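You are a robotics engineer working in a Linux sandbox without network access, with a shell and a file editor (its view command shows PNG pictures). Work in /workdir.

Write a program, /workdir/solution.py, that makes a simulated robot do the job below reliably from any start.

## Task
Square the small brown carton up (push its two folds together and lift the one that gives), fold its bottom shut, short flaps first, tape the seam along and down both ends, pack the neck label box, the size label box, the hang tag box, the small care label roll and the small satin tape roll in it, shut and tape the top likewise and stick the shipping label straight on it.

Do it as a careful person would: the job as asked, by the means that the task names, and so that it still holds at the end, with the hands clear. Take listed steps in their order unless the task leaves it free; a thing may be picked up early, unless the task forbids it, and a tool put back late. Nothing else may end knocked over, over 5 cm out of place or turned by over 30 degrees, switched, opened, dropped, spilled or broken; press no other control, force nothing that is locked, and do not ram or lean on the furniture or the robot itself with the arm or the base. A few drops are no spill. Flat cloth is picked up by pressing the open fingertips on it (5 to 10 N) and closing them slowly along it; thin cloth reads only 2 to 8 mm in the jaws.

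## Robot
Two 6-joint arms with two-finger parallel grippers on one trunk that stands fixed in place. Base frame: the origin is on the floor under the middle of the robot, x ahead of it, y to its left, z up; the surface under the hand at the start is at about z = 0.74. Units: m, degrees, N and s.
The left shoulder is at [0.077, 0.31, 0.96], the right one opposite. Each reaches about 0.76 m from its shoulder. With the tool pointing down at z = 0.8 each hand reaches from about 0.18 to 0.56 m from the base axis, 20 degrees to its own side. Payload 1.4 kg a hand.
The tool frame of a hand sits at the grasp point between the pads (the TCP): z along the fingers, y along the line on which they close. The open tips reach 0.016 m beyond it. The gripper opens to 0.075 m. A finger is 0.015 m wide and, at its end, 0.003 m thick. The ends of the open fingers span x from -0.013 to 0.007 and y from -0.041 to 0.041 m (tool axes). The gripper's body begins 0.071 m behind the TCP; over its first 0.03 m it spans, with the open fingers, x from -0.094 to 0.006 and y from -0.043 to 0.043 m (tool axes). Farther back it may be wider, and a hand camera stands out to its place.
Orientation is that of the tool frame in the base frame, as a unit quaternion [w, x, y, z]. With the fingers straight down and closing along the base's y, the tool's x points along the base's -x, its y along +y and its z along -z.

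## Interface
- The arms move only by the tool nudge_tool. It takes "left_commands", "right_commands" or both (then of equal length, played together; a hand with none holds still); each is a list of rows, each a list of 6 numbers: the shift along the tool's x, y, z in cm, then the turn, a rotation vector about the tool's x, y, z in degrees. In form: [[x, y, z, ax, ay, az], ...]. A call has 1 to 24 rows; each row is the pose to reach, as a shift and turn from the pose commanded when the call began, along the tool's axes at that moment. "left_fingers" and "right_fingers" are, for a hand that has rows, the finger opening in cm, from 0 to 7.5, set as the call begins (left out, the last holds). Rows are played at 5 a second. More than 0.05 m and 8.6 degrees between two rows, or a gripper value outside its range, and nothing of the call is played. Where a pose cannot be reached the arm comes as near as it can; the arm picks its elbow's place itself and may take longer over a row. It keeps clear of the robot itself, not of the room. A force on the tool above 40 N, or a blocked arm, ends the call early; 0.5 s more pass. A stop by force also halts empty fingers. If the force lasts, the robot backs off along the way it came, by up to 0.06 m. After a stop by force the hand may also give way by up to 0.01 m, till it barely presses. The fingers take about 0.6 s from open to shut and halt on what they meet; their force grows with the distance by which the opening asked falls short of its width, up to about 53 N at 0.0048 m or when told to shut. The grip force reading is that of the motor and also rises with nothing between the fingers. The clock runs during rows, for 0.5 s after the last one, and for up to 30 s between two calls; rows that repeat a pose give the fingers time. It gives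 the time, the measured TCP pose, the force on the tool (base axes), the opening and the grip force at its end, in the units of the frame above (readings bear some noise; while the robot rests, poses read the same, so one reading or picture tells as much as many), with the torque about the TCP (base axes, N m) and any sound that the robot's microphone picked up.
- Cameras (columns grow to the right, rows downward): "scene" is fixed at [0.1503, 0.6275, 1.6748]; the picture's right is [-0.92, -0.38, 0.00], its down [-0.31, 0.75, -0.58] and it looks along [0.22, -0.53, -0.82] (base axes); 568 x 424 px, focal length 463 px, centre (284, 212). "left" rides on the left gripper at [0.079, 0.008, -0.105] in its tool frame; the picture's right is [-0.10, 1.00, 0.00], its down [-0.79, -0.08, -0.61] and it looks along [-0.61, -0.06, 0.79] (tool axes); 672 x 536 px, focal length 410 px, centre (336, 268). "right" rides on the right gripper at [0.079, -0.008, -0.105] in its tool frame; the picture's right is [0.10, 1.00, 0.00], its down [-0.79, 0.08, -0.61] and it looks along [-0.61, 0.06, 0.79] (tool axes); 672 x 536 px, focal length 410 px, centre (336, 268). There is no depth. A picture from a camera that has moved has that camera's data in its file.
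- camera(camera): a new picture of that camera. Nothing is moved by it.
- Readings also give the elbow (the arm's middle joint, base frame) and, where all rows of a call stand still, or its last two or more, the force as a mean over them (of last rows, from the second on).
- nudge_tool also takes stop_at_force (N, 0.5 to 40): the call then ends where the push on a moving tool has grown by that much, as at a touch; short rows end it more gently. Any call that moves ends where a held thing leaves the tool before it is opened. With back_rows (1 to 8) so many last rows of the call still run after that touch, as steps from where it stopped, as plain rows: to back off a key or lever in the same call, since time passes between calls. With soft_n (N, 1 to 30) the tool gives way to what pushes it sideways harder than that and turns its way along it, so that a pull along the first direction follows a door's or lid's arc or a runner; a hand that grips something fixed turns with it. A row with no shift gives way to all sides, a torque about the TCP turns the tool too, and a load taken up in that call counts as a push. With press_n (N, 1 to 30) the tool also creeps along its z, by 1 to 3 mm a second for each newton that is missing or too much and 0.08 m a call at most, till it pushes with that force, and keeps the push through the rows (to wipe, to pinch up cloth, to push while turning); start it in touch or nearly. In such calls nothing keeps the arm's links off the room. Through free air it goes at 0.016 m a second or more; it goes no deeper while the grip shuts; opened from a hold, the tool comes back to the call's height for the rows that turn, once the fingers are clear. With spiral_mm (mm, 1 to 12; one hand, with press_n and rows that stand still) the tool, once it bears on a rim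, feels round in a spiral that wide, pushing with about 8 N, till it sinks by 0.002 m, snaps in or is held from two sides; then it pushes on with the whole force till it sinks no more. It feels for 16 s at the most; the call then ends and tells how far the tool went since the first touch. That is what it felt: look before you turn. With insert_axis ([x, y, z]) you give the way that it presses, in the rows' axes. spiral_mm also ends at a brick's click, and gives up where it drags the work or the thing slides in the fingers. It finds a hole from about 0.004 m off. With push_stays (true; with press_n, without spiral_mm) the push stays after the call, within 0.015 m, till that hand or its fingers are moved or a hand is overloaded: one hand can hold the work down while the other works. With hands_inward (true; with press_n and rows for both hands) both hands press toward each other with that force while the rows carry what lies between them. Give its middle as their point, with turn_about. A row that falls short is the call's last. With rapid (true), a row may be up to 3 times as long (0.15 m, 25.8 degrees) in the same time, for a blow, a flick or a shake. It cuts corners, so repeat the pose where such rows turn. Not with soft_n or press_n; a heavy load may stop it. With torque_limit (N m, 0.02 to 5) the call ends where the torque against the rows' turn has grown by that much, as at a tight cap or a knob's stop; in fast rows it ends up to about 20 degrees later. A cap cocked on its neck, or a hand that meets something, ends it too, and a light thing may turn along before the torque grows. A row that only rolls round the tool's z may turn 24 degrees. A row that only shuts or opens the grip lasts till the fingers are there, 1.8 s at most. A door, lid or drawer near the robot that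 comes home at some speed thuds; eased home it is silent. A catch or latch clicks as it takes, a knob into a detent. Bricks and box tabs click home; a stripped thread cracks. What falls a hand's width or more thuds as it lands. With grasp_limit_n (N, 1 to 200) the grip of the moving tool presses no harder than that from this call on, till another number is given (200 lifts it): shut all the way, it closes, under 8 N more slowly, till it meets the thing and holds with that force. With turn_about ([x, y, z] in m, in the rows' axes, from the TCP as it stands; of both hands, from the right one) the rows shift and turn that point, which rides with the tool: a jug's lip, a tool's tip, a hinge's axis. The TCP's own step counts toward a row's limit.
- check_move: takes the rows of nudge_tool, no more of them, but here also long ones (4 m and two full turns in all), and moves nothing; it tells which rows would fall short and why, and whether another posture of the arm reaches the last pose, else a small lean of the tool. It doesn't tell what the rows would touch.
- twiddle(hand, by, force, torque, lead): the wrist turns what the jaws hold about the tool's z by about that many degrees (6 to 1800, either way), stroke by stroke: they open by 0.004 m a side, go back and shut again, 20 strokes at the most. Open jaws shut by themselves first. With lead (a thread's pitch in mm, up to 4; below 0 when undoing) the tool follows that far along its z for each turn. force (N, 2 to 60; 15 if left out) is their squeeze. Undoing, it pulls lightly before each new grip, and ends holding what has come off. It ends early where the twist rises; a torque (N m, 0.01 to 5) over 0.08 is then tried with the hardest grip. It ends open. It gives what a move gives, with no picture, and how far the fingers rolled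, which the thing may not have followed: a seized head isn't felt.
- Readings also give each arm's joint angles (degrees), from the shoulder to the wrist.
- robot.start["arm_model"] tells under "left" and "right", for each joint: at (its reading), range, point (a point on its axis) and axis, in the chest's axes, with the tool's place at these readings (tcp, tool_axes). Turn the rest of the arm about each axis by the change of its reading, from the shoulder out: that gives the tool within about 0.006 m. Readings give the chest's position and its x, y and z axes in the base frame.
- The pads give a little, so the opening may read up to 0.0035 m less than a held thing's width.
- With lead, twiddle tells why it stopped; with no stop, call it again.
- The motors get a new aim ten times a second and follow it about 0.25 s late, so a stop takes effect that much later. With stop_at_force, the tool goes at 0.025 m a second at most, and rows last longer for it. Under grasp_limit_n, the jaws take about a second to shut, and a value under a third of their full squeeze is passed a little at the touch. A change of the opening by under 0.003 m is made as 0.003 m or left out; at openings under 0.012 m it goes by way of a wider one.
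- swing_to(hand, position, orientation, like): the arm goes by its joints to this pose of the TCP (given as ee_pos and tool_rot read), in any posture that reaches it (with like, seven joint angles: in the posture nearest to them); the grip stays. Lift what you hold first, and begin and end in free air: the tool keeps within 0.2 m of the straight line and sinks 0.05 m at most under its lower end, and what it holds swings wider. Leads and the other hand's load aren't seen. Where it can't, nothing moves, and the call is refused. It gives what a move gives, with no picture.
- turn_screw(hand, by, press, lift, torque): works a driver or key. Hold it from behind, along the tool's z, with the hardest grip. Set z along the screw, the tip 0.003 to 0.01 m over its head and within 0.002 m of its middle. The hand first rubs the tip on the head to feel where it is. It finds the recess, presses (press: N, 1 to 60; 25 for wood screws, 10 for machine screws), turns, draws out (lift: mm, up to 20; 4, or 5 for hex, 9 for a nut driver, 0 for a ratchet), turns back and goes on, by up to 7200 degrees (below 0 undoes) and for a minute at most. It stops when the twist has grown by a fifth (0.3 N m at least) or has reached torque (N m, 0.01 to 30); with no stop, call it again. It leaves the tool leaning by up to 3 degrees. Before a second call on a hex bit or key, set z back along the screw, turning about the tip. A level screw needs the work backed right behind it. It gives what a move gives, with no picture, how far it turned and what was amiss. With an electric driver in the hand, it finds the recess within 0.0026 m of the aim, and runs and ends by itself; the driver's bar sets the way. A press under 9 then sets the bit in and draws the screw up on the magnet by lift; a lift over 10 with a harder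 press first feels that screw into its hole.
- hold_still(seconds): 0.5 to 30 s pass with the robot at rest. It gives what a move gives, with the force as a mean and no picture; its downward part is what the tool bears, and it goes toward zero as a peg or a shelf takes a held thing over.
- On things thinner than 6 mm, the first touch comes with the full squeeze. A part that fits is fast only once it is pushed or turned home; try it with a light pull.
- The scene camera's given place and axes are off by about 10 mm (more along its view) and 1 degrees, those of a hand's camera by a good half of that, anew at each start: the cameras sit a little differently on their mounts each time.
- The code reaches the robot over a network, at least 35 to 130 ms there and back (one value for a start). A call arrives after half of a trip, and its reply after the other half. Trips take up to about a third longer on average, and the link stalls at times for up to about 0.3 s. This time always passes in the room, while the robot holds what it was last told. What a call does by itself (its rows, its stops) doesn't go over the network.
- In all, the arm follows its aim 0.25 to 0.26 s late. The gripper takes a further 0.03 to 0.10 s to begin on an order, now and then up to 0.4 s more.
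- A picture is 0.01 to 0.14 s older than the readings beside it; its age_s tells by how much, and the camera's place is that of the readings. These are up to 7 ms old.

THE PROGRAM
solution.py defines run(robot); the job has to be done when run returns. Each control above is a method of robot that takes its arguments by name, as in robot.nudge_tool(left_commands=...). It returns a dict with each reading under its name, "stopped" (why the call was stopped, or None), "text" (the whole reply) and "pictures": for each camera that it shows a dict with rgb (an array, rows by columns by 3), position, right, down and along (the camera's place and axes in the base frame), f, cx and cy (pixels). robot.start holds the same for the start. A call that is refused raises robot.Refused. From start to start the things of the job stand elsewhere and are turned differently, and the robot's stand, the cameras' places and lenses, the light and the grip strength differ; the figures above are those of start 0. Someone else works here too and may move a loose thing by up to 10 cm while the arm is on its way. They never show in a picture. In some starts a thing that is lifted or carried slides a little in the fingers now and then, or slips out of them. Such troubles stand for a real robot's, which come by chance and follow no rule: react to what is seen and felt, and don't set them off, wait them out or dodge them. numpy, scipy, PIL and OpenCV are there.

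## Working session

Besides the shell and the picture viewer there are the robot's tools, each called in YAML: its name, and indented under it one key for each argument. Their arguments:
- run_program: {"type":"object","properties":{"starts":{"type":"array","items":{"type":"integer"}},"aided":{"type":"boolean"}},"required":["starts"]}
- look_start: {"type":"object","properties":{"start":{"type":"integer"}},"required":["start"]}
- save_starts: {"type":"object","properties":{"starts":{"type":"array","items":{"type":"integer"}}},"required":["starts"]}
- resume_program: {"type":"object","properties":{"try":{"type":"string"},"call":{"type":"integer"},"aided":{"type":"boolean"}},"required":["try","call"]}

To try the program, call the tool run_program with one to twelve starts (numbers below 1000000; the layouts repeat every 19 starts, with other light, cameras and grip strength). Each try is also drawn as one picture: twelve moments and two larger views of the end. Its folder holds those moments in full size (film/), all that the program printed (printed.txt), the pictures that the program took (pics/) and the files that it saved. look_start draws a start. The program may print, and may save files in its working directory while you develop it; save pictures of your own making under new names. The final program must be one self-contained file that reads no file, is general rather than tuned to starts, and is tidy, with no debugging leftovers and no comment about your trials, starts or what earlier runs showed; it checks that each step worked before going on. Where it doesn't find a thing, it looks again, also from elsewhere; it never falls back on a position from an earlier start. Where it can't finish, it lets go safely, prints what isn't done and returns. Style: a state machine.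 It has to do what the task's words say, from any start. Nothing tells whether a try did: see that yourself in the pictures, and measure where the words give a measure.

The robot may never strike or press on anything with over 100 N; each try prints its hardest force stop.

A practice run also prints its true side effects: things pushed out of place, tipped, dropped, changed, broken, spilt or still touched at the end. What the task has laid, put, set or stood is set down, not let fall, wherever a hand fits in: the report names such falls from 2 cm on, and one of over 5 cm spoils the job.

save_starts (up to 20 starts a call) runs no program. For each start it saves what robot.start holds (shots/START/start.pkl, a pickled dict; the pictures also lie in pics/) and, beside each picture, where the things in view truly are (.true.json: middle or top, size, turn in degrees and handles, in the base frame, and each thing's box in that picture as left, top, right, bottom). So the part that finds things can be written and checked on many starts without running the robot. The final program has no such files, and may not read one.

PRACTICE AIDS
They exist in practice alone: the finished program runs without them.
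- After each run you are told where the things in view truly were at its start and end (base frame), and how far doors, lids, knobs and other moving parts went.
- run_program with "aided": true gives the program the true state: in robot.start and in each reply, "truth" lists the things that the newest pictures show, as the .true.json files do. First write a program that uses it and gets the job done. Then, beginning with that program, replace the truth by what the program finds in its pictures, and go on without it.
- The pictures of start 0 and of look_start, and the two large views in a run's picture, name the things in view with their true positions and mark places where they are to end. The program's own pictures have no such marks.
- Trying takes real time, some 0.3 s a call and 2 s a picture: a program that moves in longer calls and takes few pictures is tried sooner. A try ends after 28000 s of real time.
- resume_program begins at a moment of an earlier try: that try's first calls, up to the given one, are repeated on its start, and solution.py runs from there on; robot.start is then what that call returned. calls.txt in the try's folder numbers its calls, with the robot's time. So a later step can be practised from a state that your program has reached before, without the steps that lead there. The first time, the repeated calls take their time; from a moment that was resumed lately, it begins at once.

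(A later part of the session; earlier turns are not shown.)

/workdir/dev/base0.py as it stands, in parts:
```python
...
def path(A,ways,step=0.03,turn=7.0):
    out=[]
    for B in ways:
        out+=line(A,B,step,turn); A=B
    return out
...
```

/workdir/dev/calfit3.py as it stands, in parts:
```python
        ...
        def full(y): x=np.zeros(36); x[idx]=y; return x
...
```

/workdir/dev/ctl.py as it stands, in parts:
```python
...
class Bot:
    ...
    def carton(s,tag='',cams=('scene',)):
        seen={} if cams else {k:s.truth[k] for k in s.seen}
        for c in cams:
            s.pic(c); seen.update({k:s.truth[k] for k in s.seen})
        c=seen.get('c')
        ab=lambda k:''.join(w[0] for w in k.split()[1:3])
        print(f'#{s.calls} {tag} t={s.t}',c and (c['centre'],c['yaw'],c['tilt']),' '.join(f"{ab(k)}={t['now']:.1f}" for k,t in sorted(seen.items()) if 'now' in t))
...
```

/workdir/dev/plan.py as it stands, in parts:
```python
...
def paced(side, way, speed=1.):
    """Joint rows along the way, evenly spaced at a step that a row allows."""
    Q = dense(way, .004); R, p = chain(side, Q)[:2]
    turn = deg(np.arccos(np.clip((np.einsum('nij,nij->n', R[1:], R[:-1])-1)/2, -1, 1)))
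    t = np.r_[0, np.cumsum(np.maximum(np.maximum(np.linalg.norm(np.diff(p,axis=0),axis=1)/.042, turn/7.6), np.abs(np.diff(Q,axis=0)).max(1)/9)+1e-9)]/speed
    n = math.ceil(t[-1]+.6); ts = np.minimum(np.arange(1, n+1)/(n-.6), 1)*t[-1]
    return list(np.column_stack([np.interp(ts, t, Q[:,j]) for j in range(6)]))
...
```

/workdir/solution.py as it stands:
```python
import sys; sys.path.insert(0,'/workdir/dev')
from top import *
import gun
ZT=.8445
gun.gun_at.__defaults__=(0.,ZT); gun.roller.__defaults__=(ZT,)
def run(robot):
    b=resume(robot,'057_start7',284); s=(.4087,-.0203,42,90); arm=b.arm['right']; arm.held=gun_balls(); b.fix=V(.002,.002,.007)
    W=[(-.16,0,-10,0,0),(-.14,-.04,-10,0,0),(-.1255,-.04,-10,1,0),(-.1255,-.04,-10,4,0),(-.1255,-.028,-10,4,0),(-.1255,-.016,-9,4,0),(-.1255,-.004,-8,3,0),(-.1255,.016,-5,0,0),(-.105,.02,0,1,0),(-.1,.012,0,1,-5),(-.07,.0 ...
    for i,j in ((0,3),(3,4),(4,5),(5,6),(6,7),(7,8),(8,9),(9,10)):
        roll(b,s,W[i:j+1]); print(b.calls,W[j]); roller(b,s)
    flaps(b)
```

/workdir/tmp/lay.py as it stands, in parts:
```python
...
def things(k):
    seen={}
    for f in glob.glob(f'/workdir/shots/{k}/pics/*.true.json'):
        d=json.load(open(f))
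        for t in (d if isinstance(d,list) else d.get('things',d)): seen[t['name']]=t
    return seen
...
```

```bash
cd /workdir; cat dev/calfit3.py; cat runs/013_start7/solution.py runs/014_start7/solution.py; grep -E "^#" runs/013_start7/printed.txt runs/014_start7/printed.txt runs/019_start7/printed.txt runs/021_start7/printed.txt| cut -d: -f2- | cut -c1-150 | grep -v "err=" ; python3 tmp/lay.py; python3 - <<'E'
import sys; sys.path.insert(0,'/workdir/tmp')
from lay import *
S={}
for k in range(19):
    for n,t in things(k).items():
        if 'size' in t: S.setdefault(n,set()).add((tuple(t['size']),t['centre'][2]))
for n,v in S.items(): print(n,v)
E
```

```text
from calfit import *
D=pickle.load(open('/workdir/tmp/calfit2.pkl','rb'))
names=['off','mount','flex','dir','lash','base','flex2']
for run,h,RR in D:
    for r in RR:
        r['F']=inv(fk(h,r['q']))
        cov=np.linalg.inv(r['H'])*4+np.diag(V(.3,.3,.3,.05,.05,.05)**2); r['W']=np.linalg.cholesky(np.linalg.inv(cov)).T
    def cam(r,x):
        dq=x[:6]+x[12:18]*r['G']+x[18:24]*r['dir']+x[24:30]*np.tanh(r['G']/.1)
        B=shift(np.eye(4),V(.35,0,.8))@pert(np.eye(4),x[30:36])@shift(np.eye(4),-V(.35,0,.8))
        return pert(B@fk(h,r['q']+dq)@r['F']@r['T0'],x[6:12])
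    print(run,h,len(RR))
    for use in ([0,1],[0,1,2],[0,1,5],[0,1,2,5],[0,1,2,3,5],[0,1,2,3,4,5]):
        sig=np.r_[[3]*6,[5,5,5,.7,.7,.7],[1e-3,.2,.2,1,1,1e-3],[1]*6,[1e-3,1e-3,1e-3,1,1,1e-3],[10,10,10,.5,.5,.5]]
        idx=np.concatenate([np.arange(6)+6*u for u in use])
        def full(y): x=np.zeros(36); x[idx]=y; return x
        def err(r,y):
            E=inv(r['T0'])@cam(r,full(y)); return np.r_[E[:3,3]*1000,deg(rotvec(E[:3,:3]))]-r['x']
        s=least_squares(lambda y:np.concatenate([r['W']@err(r,y) for r in RR]+[y/sig[idx]]),np.zeros(len(idx)),x_scale=sig[idx],diff_step=None,method='lm')
        print('  chi %.0f'%(2*s.cost),*[f'{names[u]}={v}' for u,v in zip(use,s.x.reshape(-1,6).round(2).tolist())])
import sys; sys.path.insert(0,'/workdir/dev')
from steps import *
def run(robot):
    b=Bot(robot,CAL7)
    for h in SIDES: b.swing(h,shift(b.T[h],V(0,0,.005)))
    move_good(b,'left','neck label box',(.27,.42),-10)
    move_good(b,'left','small care label roll',(.46,.42),0)
    b.truth['hang tag box']
    move_good(b,'left','hang tag box',(.54,.33),-30)
    drag(b,flat(b),pose(rot(EZ,-90),V(.42,0,TZ))); b.carton()
    square(b); b.carton()
import sys; sys.path.insert(0,'/workdir/dev')
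from steps import *
def run(robot):
    b=resume(robot,'013_start7',44)
    C=flat(b); P=at(C); yaw=b.truth['c']['yaw']+90; A=C[:3,0]
    def arc(t):
        lean=np.interp(t,[7,30,70,130],[-8,0,12,30]); low=np.interp(t,[2,7,30,70],[.008,.006,.010,.016])
        return tip(down(yaw,0,lean),P(.11+.15*math.cos(rad(t))+np.interp(t,[7,30,70,130],[.006,.005,.004,.012]),0,.0035+.15*math.sin(rad(t))-low))
    b.play(right=[arc(t) for t in np.arange(100,113,3.)],left=[b.goal('left')],rp=-A*2,lp=A*2); b.show(); b.carton(cams=())
    b.play(right=[arc(t) for t in np.arange(112,40,-4.)],rp=A*0); b.carton(cams=())
    b.go(left=shift(b.goal('left'),V(0,.1,.06)),right=shift(b.goal('right'),V(0,-.05,.05)),lp=A*0); b.carton(cams=())
    b.jgo(left=pose(down(0,15),V(.36,.33,.95)))
    for top in (125,135,145):
        th=b.truth['c left wall']['now']; C=flat(b); P=at(C); yaw=b.truth['c']['yaw']+90; A=C[:3,0]
        def on(t,z=0): return tip(down(yaw,20,15),P(.07+.15*math.cos(rad(t)),0,.007+.15*math.sin(rad(t))+z))
        b.go(right=[shift(b.goal('right'),V(0,0,max(0,.93-b.goal('right')[2,3]))),on(th,.03),on(th)])
        ts=np.arange(top,th,-4.)[::-1]
        b.play(right=[on(th)]*2,rp=V(0,0,-2)-A*2)
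        b.play(right=[on(t) for t in ts],rp=V(0,0,-4)-A*1); b.show(f'top{top}',['right']); b.carton(cams=())
        b.play(right=[on(t) for t in np.arange(top,top-45,-4.)],rp=V(0,0,0)); b.carton(cams=())
        b.go(right=on(top-48,.04)); b.carton(cams=()); b.wait(3); b.carton(cams=())
    b.wait(20); b.carton()
#34  t=54.5 ([0.396, 0.0, 0.742], -93.0, 0) bb=0.0 bt=0.0 bw=178.0 fb=0.1 ft=0.1 lb=0.0 lt=0.0 lw=2.0
#38 sq t=61.2 ([0.396, -0.001, 0.742], -93.0, 0) bb=0.0 bt=0.0 bw=178.0 fb=0.1 ft=0.1 lb=0.0 lt=0.0 lw=2.0
#39  t=62.6 ([0.397, -0.001, 0.742], -92.0, 0) bb=0.0 bt=0.0 bw=173.6 fb=0.1 ft=0.1 lb=0.0 lt=0.0 lw=6.4
#40  t=64.0 ([0.397, -0.001, 0.742], -92.0, 0) bb=0.0 bt=0.0 bw=167.4 fb=0.1 ft=0.1 lb=0.0 lt=0.0 lw=12.6
#41  t=65.4 ([0.398, -0.001, 0.743], -92.0, 1) bb=0.0 bt=0.0 bw=158.8 fb=0.1 ft=0.1 lb=0.0 lt=0.0 lw=21.2
#42  t=67.8 ([0.398, 0.007, 0.756], -92.0, 7) bb=0.0 bt=0.0 bw=157.1 fb=0.1 ft=0.1 lb=0.0 lt=0.0 lw=22.9
#43  t=71.8 ([0.401, 0.007, 0.743], -93.0, 1) bb=0.0 bt=0.0 bw=84.2 fb=0.1 ft=0.2 lb=0.0 lt=0.0 lw=95.8
#44  t=71.8 ([0.401, 0.007, 0.743], -93.0, 1) bb=0.0 bw=84.1 fb=0.1 ft=0.2 lb=0.0 lt=0.0 lw=95.9 rb=0.1
#45  t=73.7 ([0.405, 0.007, 0.746], -93.0, 1) bb=0.0 bw=64.8 fb=0.1 ft=0.2 lb=0.0 lt=0.0 lw=115.2 rb=0.1
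#46  t=77.9 ([0.405, 0.006, 0.742], -93.0, 0) bb=0.0 bw=127.0 fb=0.1 ft=0.3 lb=0.0 lt=0.0 lw=53.0 rb=0.1
#47  t=79.3 ([0.405, 0.006, 0.742], -93.0, 0) bb=0.0 bt=0.0 bw=127.0 lb=0.0 lt=0.0 lw=53.0 rb=0.1
#51  t=88.9 ([0.408, 0.029, 0.742], -93.0, 0) bb=0.0 bt=0.0 bw=138.4 fb=0.1 ft=0.3 lb=0.0 lt=0.0 lw=41.6
#52  t=91.9 ([0.409, 0.03, 0.742], -93.0, 0) bb=0.0 bt=0.0 bw=138.6 fb=0.1 ft=0.3 lb=0.0 lw=41.4 rb=0.1
#53  t=92.9 ([0.409, 0.03, 0.742], -93.0, 0) bb=0.0 bt=0.0 bw=138.6 fb=0.1 lb=0.0 lt=0.0 lw=41.4 rb=0.1
#54  t=96.5 ([0.409, 0.03, 0.742], -93.0, 0) bb=0.0 bt=0.0 bw=138.6 fb=0.1 lb=0.0 lt=0.0 lw=41.4 rb=0.1
#57  t=104.7 ([0.41, 0.037, 0.742], -94.0, 0) bb=0.0 bt=0.0 bw=144.7 fb=0.1 ft=0.3 lb=0.0 lt=0.0 lw=35.3
#58  t=107.7 ([0.41, 0.037, 0.742], -94.0, 0) bb=0.0 bt=0.0 bw=144.7 fb=0.1 lb=0.0 lt=0.0 lw=35.3 rb=0.1
#59  t=108.7 ([0.41, 0.037, 0.742], -94.0, 0) bb=0.0 bt=0.0 bw=144.7 ft=0.3 lb=0.0 lt=0.0 lw=35.3 rb=0.1
#60  t=112.2 ([0.41, 0.037, 0.742], -94.0, 0) bb=0.0 bt=0.0 bw=144.7 fb=0.1 lb=0.0 lt=0.0 lw=35.3 rb=0.1
#64  t=122.4 ([0.41, 0.043, 0.742], -94.0, 0) bb=0.0 bt=0.0 bw=148.5 fb=0.1 ft=0.3 lb=0.0 lt=0.0 lw=31.5
#65  t=125.4 ([0.41, 0.043, 0.742], -94.0, 0) bb=0.0 bt=0.0 bw=148.5 fb=0.1 lb=0.0 lt=0.0 lw=31.5 rb=0.1
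#66  t=126.4 ([0.41, 0.043, 0.742], -94.0, 0) bb=0.0 bt=0.0 bw=148.5 fb=0.1 lb=0.0 lt=0.0 lw=31.5 rb=0.1
#67  t=130.0 ([0.41, 0.043, 0.742], -94.0, 0) bb=0.0 bt=0.0 bw=148.5 fb=0.1 lb=0.0 lt=0.0 lw=31.5 rb=0.1
#69  t=150.6 ([0.41, 0.043, 0.742], -94.0, 0) bb=0.0 bt=0.0 bw=148.5 fb=0.1 ft=0.3 lb=0.0 lt=0.0 lw=31.5 rb=0.1
#50 before t=87.6 ([0.405, 0.006, 0.742], -93.0, 0) bb=0.0 bt=0.0 bw=127.0 fb=0.1 lb=0.0 lw=53.0 rb=0.1 rt=0.0 rw=53.0
#51 pinched t=89.4 ([0.377, 0.038, 0.781], -95.0, 20) bb=-13.4 bt=0.0 bw=143.5 fb=0.1 lb=0.0 rb=0.1 rt=1.3 rw=36.5
#53 up t=93.2 ([0.34, 0.063, 0.867], -91.0, 82) bb=-8.0 bt=0.0 bw=136.0 fb=0.1 lb=0.0 lw=44.0 rb=0.1 rw=44.0
#54 down t=94.5 ([0.321, 0.066, 0.867], -90.0, 90) bb=-2.3 bt=-0.0 bw=137.0 fb=0.1 lb=0.0 lw=43.0 rb=0.1 rw=43.0
#58 free t=97.8 ([0.321, 0.065, 0.866], -90.0, 90) bb=-5.3 bt=0.0 bw=136.1 fb=0.1 lb=0.0 lw=43.9 rb=0.1 rt=1.3 rw=43.9
#59 above t=103.5 ([0.321, 0.065, 0.866], -90.0, 90) bb=-5.3 bw=136.1 fb=0.1 lb=0.0 lw=43.9 rb=0.1 rt=1.3 rw=43.9
#62 grab t=106.5 ([0.322, 0.067, 0.866], -90.0, 90) bb=-5.3 bw=135.8 fb=0.1 lb=-0.7 lw=44.2 rb=0.7 rt=1.3 rw=44.2
#63 135 t=110.8 ([0.33, 0.002, 0.866], -119.0, 90) bb=-5.3 bw=47.1 fb=0.1 lb=0.3 lw=132.9 rb=0.6 rt=1.1 rw=132.9
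#64 back t=113.2 ([0.333, 0.052, 0.866], -91.0, 90) bb=-5.4 bw=113.0 fb=0.1 lb=-0.8 lw=67.0 rb=1.0 rt=0.8 rw=67.0
#65 loose t=115.2 ([0.334, 0.052, 0.866], -91.0, 90) bb=-5.4 bw=113.8 fb=0.1 lb=-0.9 lw=66.2 rb=0.9 rt=0.8 rw=66.2
#66 later t=118.8 ([0.334, 0.052, 0.866], -91.0, 90) bb=-5.4 bw=113.8 fb=0.1 lb=-0.9 lw=66.2 rb=0.9 rt=0.8 rw=66.2
#69 155 t=125.0 ([0.325, 0.009, 0.867], -126.0, 90) bb=-5.4 bw=45.0 fb=0.0 lb=6.4 lw=135.0 rb=2.3 rt=0.8 rw=135.0
#70 back t=127.9 ([0.329, 0.033, 0.868], -87.0, 89) bb=-5.4 bw=102.5 fb=0.0 lb=-0.3 lw=77.5 rb=-0.5 rt=0.1 rw=77.5
#71 loose t=129.2 ([0.336, 0.032, 0.866], -87.0, 90) bb=-5.4 bw=103.0 fb=0.0 lb=-0.6 lw=77.0 rb=-0.5 rt=0.1 rw=77.0
#72 later t=132.8 ([0.336, 0.032, 0.866], -87.0, 90) bb=-5.4 bw=103.0 fb=0.0 lb=-0.6 lw=77.0 rb=-0.5 rt=0.1 rw=77.0
#75 168 t=139.7 ([0.322, 0.01, 0.868], -129.0, 89) bb=-6.3 bw=45.0 fb=-1.7 lb=10.8 lw=135.0 rb=4.7 rt=0.1 rw=135.0
#76 back t=142.9 ([0.329, 0.019, 0.87], -87.0, 89) bb=-6.4 bw=92.5 fb=-1.5 lb=1.1 lw=87.5 rb=-1.2 rt=0.0 rw=87.5
#77 loose t=144.3 ([0.331, 0.018, 0.866], -88.0, 90) bb=-6.4 bw=92.8 fb=-1.4 lb=1.1 lw=87.2 rb=-0.7 rt=0.0 rw=87.2
#78 later t=147.9 ([0.331, 0.018, 0.866], -88.0, 90) bb=-6.4 bw=92.8 fb=-1.4 lb=1.1 lw=87.2 rb=-0.7 rt=0.0 rw=87.2
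#82 end t=148.8 ([0.331, 0.018, 0.866], -88.0, 90) bb=-6.4 bw=92.8 fb=-1.4 lb=1.1 lt=-1.2 lw=87.2 rb=-0.7 rt=0.0 rw=87.2Traceback (most recent call last):
  File "<stdin>", line 6, in <module>
KeyError: 'centre'
```

View /workdir/tmp/m.png

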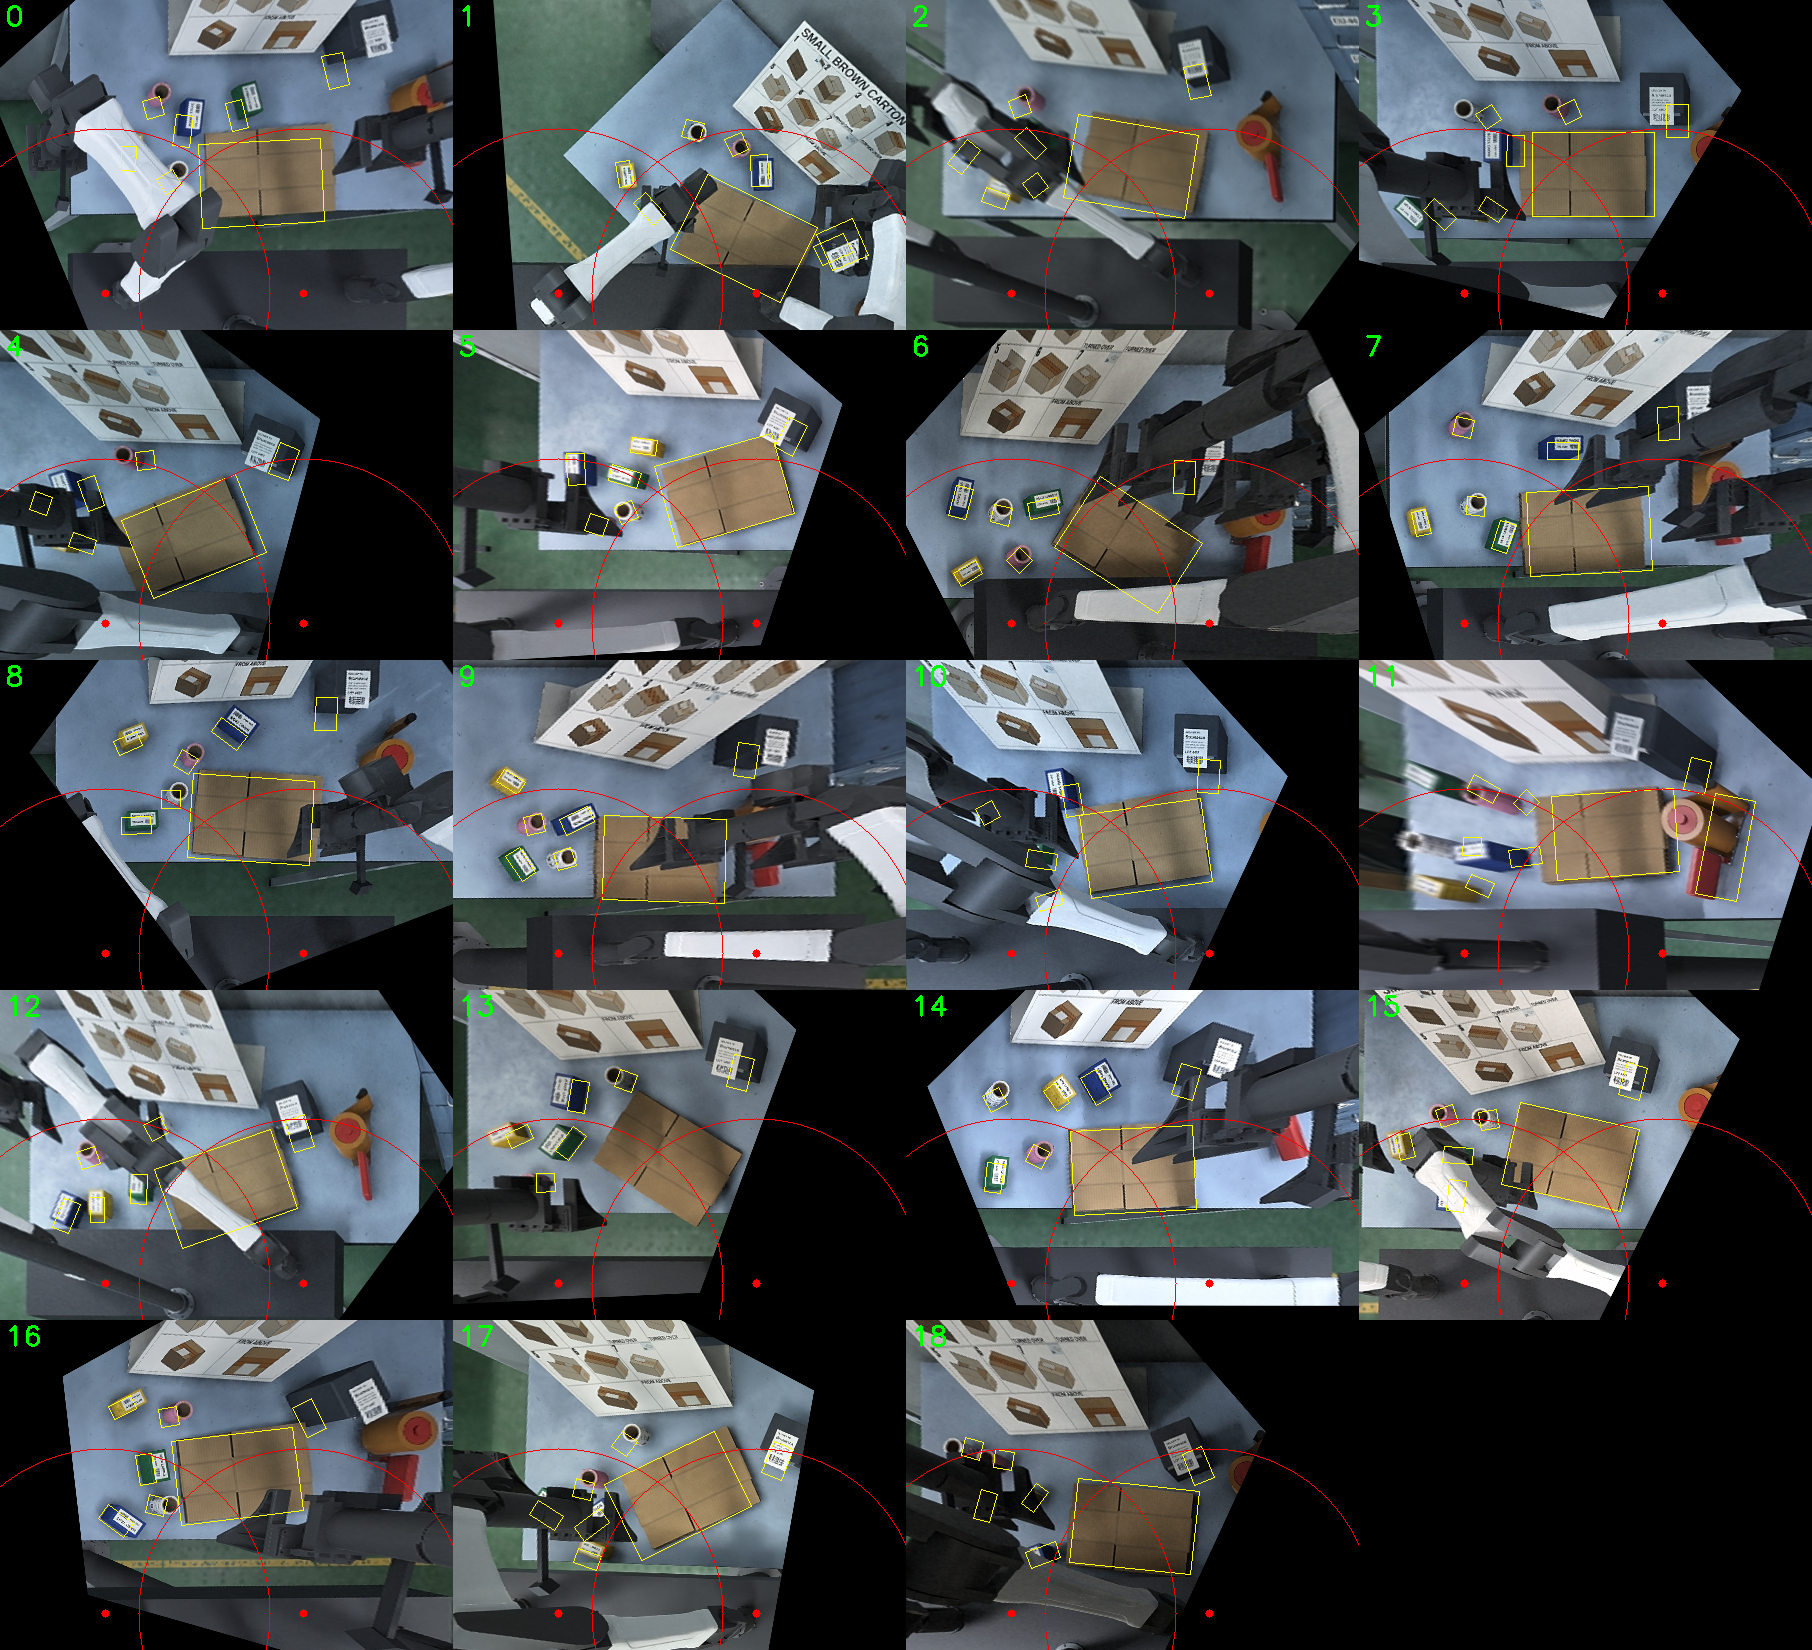

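```bash
mkdir -p /workdir/src && cd /workdir/src && cat > a_geometry.py <<'E'
"""Erects, tapes, packs and labels a small carton with two light arms.

The program is a state machine (class Job). Every state looks at the work with a hand camera, acts, and
checks the outcome before it names the next state. Lengths are metres, angles degrees, forces newtons.
All places are in a world frame in which the table top is level at TABLE; both arms are calibrated
into that frame at the start, against the flat carton.
"""
import functools
import itertools
import math
from dataclasses import dataclass, field, replace

import cv2
import numpy as np
from scipy.optimize import least_squares
from scipy.spatial.transform import Rotation

TABLE = 0.74
EX, EY, EZ = np.eye(3)
ZERO = np.zeros(3)
rad, deg = np.radians, np.degrees


class Setback(Exception):
    """A step could not be done or did not work."""


# ---------------------------------------------------------------------------------------------- geometry

def vec(*values):
    return np.array(values, float)


def unit(v):
    return np.asarray(v, float) / np.linalg.norm(v, axis=-1, keepdims=True)


def sin(angle):
    return np.sin(rad(angle))


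def cos(angle):
    return np.cos(rad(angle))


def azimuth(v):
    return deg(math.atan2(v[1], v[0]))


def wrap(angle, period=360):
    return (angle + period / 2) % period - period / 2


def turned(rotvec):
    """Rotation matrices of rotation vectors given in degrees."""
    return Rotation.from_rotvec(rad(rotvec)).as_matrix()


def rot(axis, angle):
    return turned(unit(axis) * angle)


def rot_z(angle):
    c, s = cos(angle), sin(angle)
    return np.array([[c, -s, 0], [s, c, 0], [0, 0, 1]])


def rotvec(R):
    return deg(Rotation.from_matrix(R).as_rotvec())


def axes(z, x):
    """The rotation whose z axis is z and whose x axis lies toward x."""
    z = unit(z)
    x = unit(x - np.dot(x, z) * z)
    return np.column_stack([x, np.cross(z, x), z])


def pose(R, p):
    T = np.eye(4)
    T[:3, :3], T[:3, 3] = R, p
    return T


def inverse(T):
    return pose(T[:3, :3].T, -T[:3, :3].T @ T[:3, 3])


def apply(T, points):
    return np.asarray(points) @ T[:3, :3].T + T[:3, 3]


def shifted(T, d):
    return pose(T[:3, :3], T[:3, 3] + d)


def raised(T, height):
    return shifted(T, EZ * height)


def apart(A, B):
    """Distance and angle between two poses."""
    return np.linalg.norm(A[:3, 3] - B[:3, 3]), np.linalg.norm(rotvec(A[:3, :3].T @ B[:3, :3]))


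def blend(A, B, t):
    return pose(A[:3, :3] @ turned(t * rotvec(A[:3, :3].T @ B[:3, :3])), A[:3, 3] + t * (B[:3, 3] - A[:3, 3]))


def line(A, B, step=0.02, turn=6.5):
    distance, angle = apart(A, B)
    return [blend(A, B, t) for t in steps(0, 1, 1 / max(distance / step, angle / turn, 1))]


def steps(start, end, step):
    """Evenly spaced values after start, up to end, at most one step apart in each component."""
    count = max(1, math.ceil(np.max(np.abs(np.subtract(end, start)) / step) - 1e-9))
    return list(np.linspace(start, end, count + 1)[1:])


def down(yaw=0.0, pitch=0.0, lean=0.0):
    """A tool that points down; pitch swings its tips ahead along yaw, lean swings them to the left."""
    return rot_z(yaw) @ rot(EY, -pitch) @ rot(EX, lean) @ np.diag([-1.0, 1, -1])


FINGERTIP = vec(0.001, 0, 0.017)


def tip_at(R, point):
    """The tool pose that has the ends of the fingers at a point."""
    return pose(R, point - R @ FINGERTIP)


SIGNS = np.array(list(itertools.product((-1, 1), repeat=3)))


def corners(box):
    """A box is a pose and three half sizes."""
    return apply(box[0], SIGNS * box[1])


def block(low, high, T=np.eye(4)):
    low, high = vec(*low), vec(*high)
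    return T @ pose(np.eye(3), (low + high) / 2), (high - low) / 2


def cylinder(x, y, radius, low, high, sides=24):
    angles = np.arange(sides) * 360 / sides
    ring = np.column_stack([x + radius * cos(angles), y + radius * sin(angles)])
    return np.vstack([np.column_stack([ring, np.full(sides, z)]) for z in (low, high)])

E
cat > b_arm.py <<'E'

# -------------------------------------------------------------------------------------------------- arms

JOINT_LOW = vec(-148, -88, 2, -88, 2, -118)
JOINT_HIGH = vec(173, 118, 175, 88, 178, 118)
STIFFNESS = vec(80, 80, 80, 10, 10, 10)
SHOULDER_OUT, UPPER_ARM, FOREARM, WRIST_LINK, HAND_LENGTH, HAND_OFFSET = 0.02, 0.264, 0.2522, 0.0726, 0.16774, 0.04397
ELBOW_BEND = 13.77
OPEN = 0.075


@dataclass
class Motion:
    """What one arm does in a call: joint rows, the wrench it exerts in each, and a finger opening."""
    arm: 'Arm'
    rows: list
    push: object = None
    grip: float = None


class Arm:
    """Kinematics, calibration and command state of one arm.

    The joints are soft springs with dry friction, so each command leads its aim by the friction and by
    the deflection that the wanted push and the load will cause.
    """

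    def __init__(self, name):
        self.name = name
        self.side = 1 if name == 'left' else -1
        self.root = vec(0.06, 0.3 * self.side, 0.96)
        self.offset, self.base, self.mount = np.zeros(6), np.eye(4), np.eye(4)
        self.q, self.width = np.zeros(6), OPEN
        self.command, self.aim, self.heading, self.push = np.eye(4), np.zeros(6), np.zeros(6), np.zeros(6)
        self.load = None
        self.held = None

    def chain(self, Q):
        """Uncalibrated tool axes, tool point, joint points and link directions for many postures."""
        q = np.atleast_2d(Q)
        out = np.stack([cos(q[:, 0]), -self.side * sin(q[:, 0]), 0 * q[:, 0]], 1)
        across = np.stack([-out[:, 1], out[:, 0], out[:, 2]], 1)

        def tilted(angle):
            return out * sin(angle)[:, None] + EZ * cos(angle)[:, None]

        pitch = q[:, 1:4].sum(1)
        shoulder = self.root + SHOULDER_OUT * out
        elbow = shoulder + UPPER_ARM * tilted(q[:, 1])
        knuckle = elbow + FOREARM * tilted(q[:, 1] + q[:, 2] - ELBOW_BEND)
        ahead, below = tilted(pitch), tilted(pitch + 90)
        wrist = knuckle + WRIST_LINK * ahead
        swing, roll = self.side * (q[:, 4:5] - 90), -self.side * q[:, 5:6]
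        z = ahead * cos(swing) + across * sin(swing)
        x = below * cos(roll) + np.cross(z, below) * sin(roll)
        R = np.stack([x, np.cross(z, x), z], 2)
        return R, wrist + HAND_LENGTH * z + HAND_OFFSET * x, (shoulder, elbow, knuckle, wrist), (across, below)

    def nominal(self, q):
        R, p = self.chain(q)[:2]
        return pose(R[0], p[0])

    def tool(self, q):
        return self.base @ self.nominal(q + self.offset)

    @property
    def goal(self):
        return self.tool(self.aim)

    @property
    def actual(self):
        return self.tool(self.q)

    @property
    def lag(self):
        """How far the fingertips are from where they are meant to be."""
        return apply(self.actual, FINGERTIP) - apply(self.goal, FINGERTIP)

    def solve(self, R, p):
        """Joint angles for many tool poses, and the room left to the nearest joint limit."""
        R, p = self.base[:3, :3].T @ R, apply(inverse(self.base), p)
        wrist = p - HAND_LENGTH * R[..., 2] - HAND_OFFSET * R[..., 0] - self.root
        x, z = np.broadcast_to(R[..., 0], wrist.shape), np.broadcast_to(R[..., 2], wrist.shape)
        yaw = np.arctan2(wrist[..., 1], wrist[..., 0])
        c, s = np.cos(yaw), np.sin(yaw)
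        swing = np.arcsin(np.clip(z[..., 1] * c - z[..., 0] * s, -1, 1))
        pitch = np.arctan2(z[..., 0] * c + z[..., 1] * s, z[..., 2]) % (2 * math.pi)
        far = np.hypot(wrist[..., 0], wrist[..., 1]) - SHOULDER_OUT - WRIST_LINK * np.sin(pitch)
        high = wrist[..., 2] - WRIST_LINK * np.cos(pitch)
        fold = (far ** 2 + high ** 2 - UPPER_ARM ** 2 - FOREARM ** 2) / (2 * UPPER_ARM * FOREARM)
        bend = np.arccos(np.clip(fold, -1, 1))
        lift = np.arctan2(far, high) - np.arctan2(FOREARM * np.sin(bend), UPPER_ARM + FOREARM * np.cos(bend))
        below = np.stack([c * np.cos(pitch), s * np.cos(pitch), -np.sin(pitch)], -1)
        roll = np.arctan2((x * np.cross(z, below)).sum(-1), (x * below).sum(-1))
        elbow = bend + rad(ELBOW_BEND)
        q = deg(np.stack([-self.side * yaw, lift, elbow, pitch - lift - elbow, math.pi / 2 + self.side * swing,
                          -self.side * roll], -1)) - self.offset
        return q, np.minimum(np.minimum(q - JOINT_LOW, JOINT_HIGH - q).min(-1), deg(bend) - 8)

    def postures(self, poses):
        T = np.reshape(poses, (-1, 4, 4))
        return self.solve(T[:, :3, :3], T[:, :3, 3])

    def room(self, poses):
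        return self.postures(poses)[1].min()

    def joints(self, poses):
        q, room = self.postures(poses)
        if room.min() < -3:
            raise Setback(f'the {self.name} hand cannot reach a pose')
        return q

    def lead(self, q, heading, push):
        """The joint angles to command so that the arm comes to rest at q while it exerts the push."""
        R, p, points, (across, _) = self.chain(q + self.offset)
        (shoulder, elbow, knuckle, wrist), z = (point[0] for point in points), R[0, :, 2]
        below = self.chain(q + self.offset)[3][1][0]
        pivots = np.array([self.root, shoulder, elbow, knuckle, wrist, wrist])
        spins = np.array([-self.side * EZ, *[across[0]] * 3, -self.side * below, -self.side * z])
        force, moment = push[:3], push[3:]
        if self.load is not None:
            weight = EZ * 9.81 * self.load[0]
            force, moment = force + weight, moment + np.cross(R[0] @ self.load[1], weight)
        torque = (spins * (np.cross(p[0] - pivots, force) + moment)).sum(1)
        masses = vec(1.47, 0.98, 0.47, 0.4, 0.6) * 9.81
        centres = np.array([(shoulder + elbow) / 2, (elbow + knuckle) / 2, (knuckle + wrist) / 2,
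                            wrist + 0.03 * z, wrist + 0.09 * z])
        out = np.cross(across[0], EZ)
        on_shoulder = abs(masses @ (centres - shoulder) @ out)
        on_knuckle = abs(masses[2:] @ (centres[2:] - knuckle) @ out)
        friction = vec(0.48, 0.38 + 0.11 * on_shoulder, 1.02, 0.72 + 0.26 * on_knuckle, 0.92, 0.76)
        return np.clip(q + friction * heading + deg(torque / STIFFNESS), JOINT_LOW + 0.2, JOINT_HIGH - 0.2)

    def along(self, poses, push=None, grip=None):
        """A row for each pose. A single push is reached by the last row; a list gives one for each row."""
        return Motion(self, list(self.joints(poses)), push, grip)

    def to(self, *poses, step=0.015, push=None, grip=None):
        ends = [self.goal, *poses]
        return self.along([T for A, B in zip(ends, ends[1:]) for T in line(A, B, step)], push, grip)

    def stay(self, rows=3, push=None, grip=None):
        return Motion(self, [self.aim] * rows, push, grip)

    def balls(self, Q, width=None):
        """Centres and radii of balls that cover the arm, its hand and what it holds, for many postures."""
        R, p, (shoulder, elbow, knuckle, wrist), (across, below) = self.chain(np.atleast_2d(Q) + self.offset)
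        hand = hand_balls(round(self.width if width is None else width, 3))
        if self.held is not None:
            hand = np.vstack([hand, self.held])
        motor = knuckle - 0.06 * below
        links = [(wrist - below * t, 0.032) for t in (0.045, 0.075)]
        links += [(motor + across * t, 0.036) for t in (-0.015, 0.015)]
        links += [(elbow + (motor - elbow) * t, 0.036) for t in np.linspace(0, 0.85, 6)]
        links += [(shoulder + (elbow - shoulder) * t, 0.042) for t in (0.45, 0.65, 0.85)]
        centres = np.concatenate([np.einsum('nij,kj->nki', R, hand[:, :3]) + p[:, None],
                                  np.stack([centre for centre, _ in links], 1)], 1)
        return apply(self.base, centres), np.r_[hand[:, 3], [radius for _, radius in links]]


TIP_BALLS = 4


@functools.lru_cache(None)
def hand_balls(width):
    """Balls (x, y, z, radius) over the gripper in the tool frame; the fingertips come first."""
    finger = ((1.5, 1.5, 13, 4.5), (0, 2.5, 5, 6), (-1, 3.5, -5, 7), (-13, 3.5, -5, 7), (-3, 6, -20, 9),
              (-24, 6, -20, 9), (-6, 10, -36, 12), (-36, 10, -36, 12), (-8, 14, -53, 14), (-36, 14, -53, 14),
              (-62, 14, -55, 14), (-84, 14, -58, 13))
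    balls = [(x, side * (width * 500 + y), z, r) for x, y, z, r in finger for side in (1, -1)]
    balls += [(x, y, -77, 15) for x in (-83, -58, -32, -7) for y in (-32, -11, 11, 32)]
    balls += [(-44, 0, z, 31) for z in (-112, -135, -158, -180)]
    balls += [(x, 0, -125, 11) for x in (0, 20, 40, 60)] + [(83, 0, -122, 21)]
    return np.array(balls) / 1000

E
python3 - <<'E'
p='/workdir/src/b_arm.py'; s=open(p).read()
s=s.replace("""        R, p, points, (across, _) = self.chain(q + self.offset)
        (shoulder, elbow, knuckle, wrist), z = (point[0] for point in points), R[0, :, 2]
        below = self.chain(q + self.offset)[3][1][0]
""","""        R, p, points, (across, below) = self.chain(q + self.offset)
        (shoulder, elbow, knuckle, wrist), z = (point[0] for point in points), R[0, :, 2]
""").replace("-self.side * below, -self.side * z])","-self.side * below[0], -self.side * z])")
open(p,'w').write(s)
E
cat > c_planning.py <<'E'

# ---------------------------------------------------------------------------------------- moving in free air

FIXTURES = [block((0.1, -0.9, 0.64), (1.1, 0.9, TABLE)),
            block((-0.167, -0.45, 0.79), (0.167, 0.45, 0.86)),
            block((-0.07, -0.025, 0.85), (-0.02, 0.025, 1.55))]
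JOINT_REACH = rad(vec(0.45, 0.45, 0.35, 0.25, 0.22, 0.1))


def box_gaps(centres, radii, boxes):
    """The gap between the balls of each posture and each box."""
    gaps = []
    for T, half in boxes:
        d = np.abs((centres - T[:3, 3]) @ T[:3, :3]) - half
        gaps.append((np.linalg.norm(np.maximum(d, 0), axis=-1) + np.minimum(d.max(-1), 0) - radii).min(-1))
    return np.stack(gaps, -1)


def ball_gaps(centres, radii, others, other_radii):
    """The gap between two sets of balls, posture by posture."""
    squares = ((centres ** 2).sum(-1)[..., None] + (others ** 2).sum(-1)[..., None, :]
               - 2 * centres @ np.swapaxes(others, -1, -2))
    return (np.sqrt(np.maximum(squares, 0)) - radii[:, None] - other_radii).min((-1, -2))


def clearance(arm, Q, boxes, width=None):
    """The gap between the boxes and the arm in each posture, its very fingertips left aside."""
    centres, radii = arm.balls(Q, width)
    return box_gaps(centres[:, TIP_BALLS:], radii[TIP_BALLS:], boxes).min(-1)


def finely(way, step=0.012):
    out = [way[0]]
    for a, b in zip(way, way[1:]):
        out += steps(a, b, np.abs(b - a).max() * step / (np.linalg.norm((b - a) * JOINT_REACH) + 1e-9) + 1e-9)
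    return np.array(out)


class Planner:
    """Finds a way in joint space that keeps off the boxes and the other arm, by two random trees."""

    def __init__(self, arm, start, end, width, boxes, other):
        self.arm, self.start, self.end, self.width, self.boxes, self.other = arm, start, end, width, boxes, other
        self.end_gaps, self.end_centres = self.gaps(np.array([start, end]))
        self.random = np.random.default_rng(1)

    def gaps(self, Q):
        centres, radii = self.arm.balls(Q, self.width)
        return np.c_[box_gaps(centres, radii, self.boxes), ball_gaps(centres, radii, *self.other)], centres

    def free(self, a, b):
        """The full margin is asked for only as the way gets clear of its two ends."""
        gaps, centres = self.gaps(finely([a, b]))
        away = np.linalg.norm(centres[:, None] - self.end_centres, axis=3).max(2)
        return np.all(gaps >= np.minimum(0.025, (self.end_gaps - 0.003 + 0.2 * away[:, :, None]).min(1)))

    def grow(self, tree, q, limit):
        nodes, parents = tree
        i = int(np.argmin(np.linalg.norm((np.array(nodes) - q) * JOINT_REACH, axis=1)))
        for _ in range(limit):
            length = np.linalg.norm((q - nodes[i]) * JOINT_REACH)
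            new = q if length < 0.06 else nodes[i] + (q - nodes[i]) * 0.06 / length
            if not self.free(nodes[i], new):
                return False
            nodes.append(new)
            parents.append(i)
            i = len(nodes) - 1
            if new is q:
                break
        return True

    def way(self):
        if self.free(self.start, self.end):
            return [self.start, self.end]
        spread = vec(35, 45, 45, 50, 45, 60)
        low = np.maximum(JOINT_LOW + vec(3, 3, 26, 3, 3, 3), np.minimum(self.start, self.end) - spread)
        high = np.minimum(JOINT_HIGH - 3, np.maximum(self.start, self.end) + spread)
        trees = [([self.start], [-1]), ([self.end], [-1])]
        for k in range(2000):
            one, other = trees[k % 2], trees[1 - k % 2]
            if self.grow(one, self.random.uniform(low, high), 2) and self.grow(other, one[0][-1], 99):
                return self.shortened(self.branch(trees[0])[::-1] + self.branch(trees[1])[1:])
        return None

    @staticmethod
    def branch(tree):
        i, out = len(tree[0]) - 1, []
        while i >= 0:
            out.append(tree[0][i])
            i = tree[1][i]
        return out

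    def shortened(self, way):
        for _ in range(40):
            i, j = sorted(self.random.uniform(0, len(way) - 1, 2))
            if int(i) < int(j):
                a, b = (way[int(t)] + (way[int(t) + 1] - way[int(t)]) * (t % 1) for t in (i, j))
                if self.free(a, b):
                    way = way[:int(i) + 1] + [a, b] + way[int(j) + 1:]
        return way


def paced(arm, way, speed):
    """Joint rows along a way, as far apart as a row allows and slower at the end."""
    Q = finely(way, 0.004)
    R, p = arm.chain(Q)[:2]
    turns = deg(np.arccos(np.clip((np.einsum('nij,nij->n', R[1:], R[:-1]) - 1) / 2, -1, 1)))
    strides = np.max([np.linalg.norm(np.diff(p, axis=0), axis=1) / 0.042, turns / 7.6,
                      np.abs(np.diff(Q, axis=0)).max(1) / 9], 0)
    t = np.r_[0, np.cumsum(strides + 1e-9)] / speed
    count = math.ceil(t[-1] + 0.6)
    times = np.minimum(np.arange(1, count + 1) / (count - 0.6), 1) * t[-1]
    return list(np.column_stack([np.interp(times, t, Q[:, j]) for j in range(6)]))


def padded(rows, count):
    return list(rows) + [rows[-1]] * (count - len(rows))

E
cat > d_rig.py <<'E'

# --------------------------------------------------------------------------------------------- the robot

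class Rig:
    """Both arms and their cameras behind one interface."""

    def __init__(self, robot):
        self.robot = robot
        self.arms = self.left, self.right = Arm('left'), Arm('right')
        self.sounds = []
        self.read(robot.start)
        for arm in self.arms:
            arm.command, arm.aim = arm.nominal(arm.q), arm.q

    def other(self, arm):
        return self.right if arm is self.left else self.left

    def read(self, reply):
        for arm in self.arms:
            arm.q = np.delete(np.array(reply[arm.name + '_joint angles'], float), 2)
            arm.width = reply[arm.name + '_grip_width']
        for text in reply.get('text', '').split('\n'):
            if text.startswith('heard:'):
                self.sounds += text[6:].replace(',', ' ').split()

    def call(self, control, **arguments):
        try:
            reply = getattr(self.robot, control)(**arguments)
        except self.robot.Refused as refusal:
            raise Setback(f'the robot refused a move ({refusal})') from None
        if control != 'camera':
            self.read(reply)
        return reply

    def synchronise(self, arm, rise=0.0):
        """Rows count from the commanded pose, which cannot be read; an absolute move makes it known."""
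        arm.push = np.zeros(6)
        target = raised(arm.nominal(arm.q), rise)
        x, y, z, w = Rotation.from_matrix(target[:3, :3]).as_quat()
        try:
            self.call('swing_to', hand=arm.name, position=target[:3, 3].tolist(),
                      orientation=[float(v) for v in (w, x, y, z)])
        except Setback:
            target = arm.nominal(arm.q)
        arm.command, arm.aim, arm.heading = target, arm.q, np.zeros(6)

    def wait(self, seconds):
        self.call('hold_still', seconds=seconds)

    def play(self, *motions, **options):
        """Plays the motions together; the shorter ones hold their last row."""
        count = max(len(motion.rows) for motion in motions)
        tracks = [self.track(motion, count) for motion in motions]
        rows = []
        for k in range(count):
            pairs = [(track[k], track[k + 1]) for track in tracks]
            size = max(np.max(np.divide(apart(a[0], b[0]), (0.049, 8.5))) for a, b in pairs)
            rows += [[(blend(a[0], b[0], t), *b[1:]) for a, b in pairs] for t in steps(0, 1, 1 / max(size, 1))]
        grips = {m.arm.name + '_fingers': 100.0 * m.grip for m in motions if m.grip is not None}
        for first in range(0, len(rows), 24):
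            part, commands = rows[first:first + 24], {}
            for i, motion in enumerate(motions):
                moves = [inverse(motion.arm.command) @ row[i][0] for row in part]
                commands[motion.arm.name + '_commands'] = [
                    np.r_[100 * T[:3, 3], rotvec(T[:3, :3])].tolist() for T in moves]
            reply = self.call('nudge_tool', **commands, **(grips if first == 0 else {}), **options)
            for motion, state in zip(motions, part[-1]):
                motion.arm.command, motion.arm.aim, motion.arm.heading, motion.arm.push = state
            if reply['stopped']:
                for motion in motions:
                    self.synchronise(motion.arm)
                raise Setback(f"a move was stopped ({reply['stopped']})")

    @staticmethod
    def track(motion, count):
        """Command, aim, heading and push of an arm before the motion and after each of its rows."""
        arm = motion.arm
        if isinstance(motion.push, list):
            pushes = [np.r_[push, ZERO][:6] for push in padded(motion.push, count)]
        else:
            last = arm.push if motion.push is None else np.r_[motion.push, ZERO][:6]
            pushes = np.linspace(arm.push, last, count + 1)[1:]
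        track = [(arm.command, arm.aim, arm.heading, arm.push)]
        for q, push in zip(padded(motion.rows, count), pushes):
            heading = np.clip(track[-1][2] + (q - track[-1][1]) / 0.08, -1, 1)
            track.append((arm.nominal(arm.lead(q, heading, push)), q, heading, push))
        return track

    def travel(self, goals, boxes, grip=None, speed=1.0, rest=0):
        """Takes one or both arms through free air to tool poses or postures."""
        goals = {arm: goal if np.ndim(goal) == 1 else arm.joints(goal)[0] for arm, goal in goals.items()}
        widths = {arm: max(arm.width, grip or 0) if arm in goals else arm.width for arm in self.arms}
        for order in itertools.permutations(goals):
            rows = self.ways(order, goals, widths, FIXTURES + boxes, speed)
            if rows:
                self.play(*(Motion(arm, padded(Q, len(Q) + rest), [ZERO], grip) for arm, Q in rows.items()))
                return
        raise Setback('no free way was found')

    def ways(self, order, goals, widths, boxes, speed):
        """Plans the arms one after the other, then starts the second as early as is safe."""
        now, rows = {arm: arm.aim for arm in self.arms}, {}
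        for arm in order:
            other = self.other(arm)
            centres, radii = other.balls(now[other], widths[other])
            if other in goals and not rows and ball_gaps(*arm.balls(goals[arm], widths[arm]), centres, radii) < 0.02:
                return None
            way = Planner(arm, now[arm], goals[arm], widths[arm], boxes, (centres[0], radii)).way()
            if way is None:
                return None
            rows[arm], now[arm] = paced(arm, way, speed), goals[arm]
        if len(order) == 1:
            return rows
        first, second = order
        for delay in range(0, len(rows[first]) + 3, 2):
            late = [second.aim] * delay + rows[second]
            count = max(len(rows[first]), len(late))
            both = {first: padded(rows[first], count), second: padded(late, count)}
            gaps = ball_gaps(*first.balls(both[first], widths[first]), *second.balls(both[second], widths[second]))
            if gaps.min() >= min(0.04, gaps[0] - 0.003, gaps[-1] - 0.003):
                break
        return both

    def photograph(self, arm):
        picture = self.call('camera', camera=arm.name)['pictures'][arm.name]
        return View(picture, arm, self.other(arm))

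E
grep -h "  >" /workdir/runs/0*/printed.txt | grep -v "heard" | cut -c1-260 | sort | uniq -c | sort -rn | head -12
```

```text
      1   >92 ['the right forearm leant on something, up to 5 N']
      1   >91 ['the right forearm leant on something, up to 6 N']
      1   >43 ['stops so far: 1, the hardest at 40 N']
      1   >42 ['stops so far: 1, the hardest at 40 N']
      1   >41 ['stops so far: 1, the hardest at 40 N']
      1   >40 ['stops so far: 1, the hardest at 40 N']
      1   >39 ['stops so far: 1, the hardest at 40 N']
      1   >38 ['stops so far: 1, the hardest at 40 N']
      1   >37 ['stops so far: 1, the hardest at 40 N']
      1   >36 ['stops so far: 1, the hardest at 40 N']
      1   >35 ['stops so far: 1, the hardest at 40 N']
      1   >33 ['stops so far: 1, the hardest at 40 N']
```

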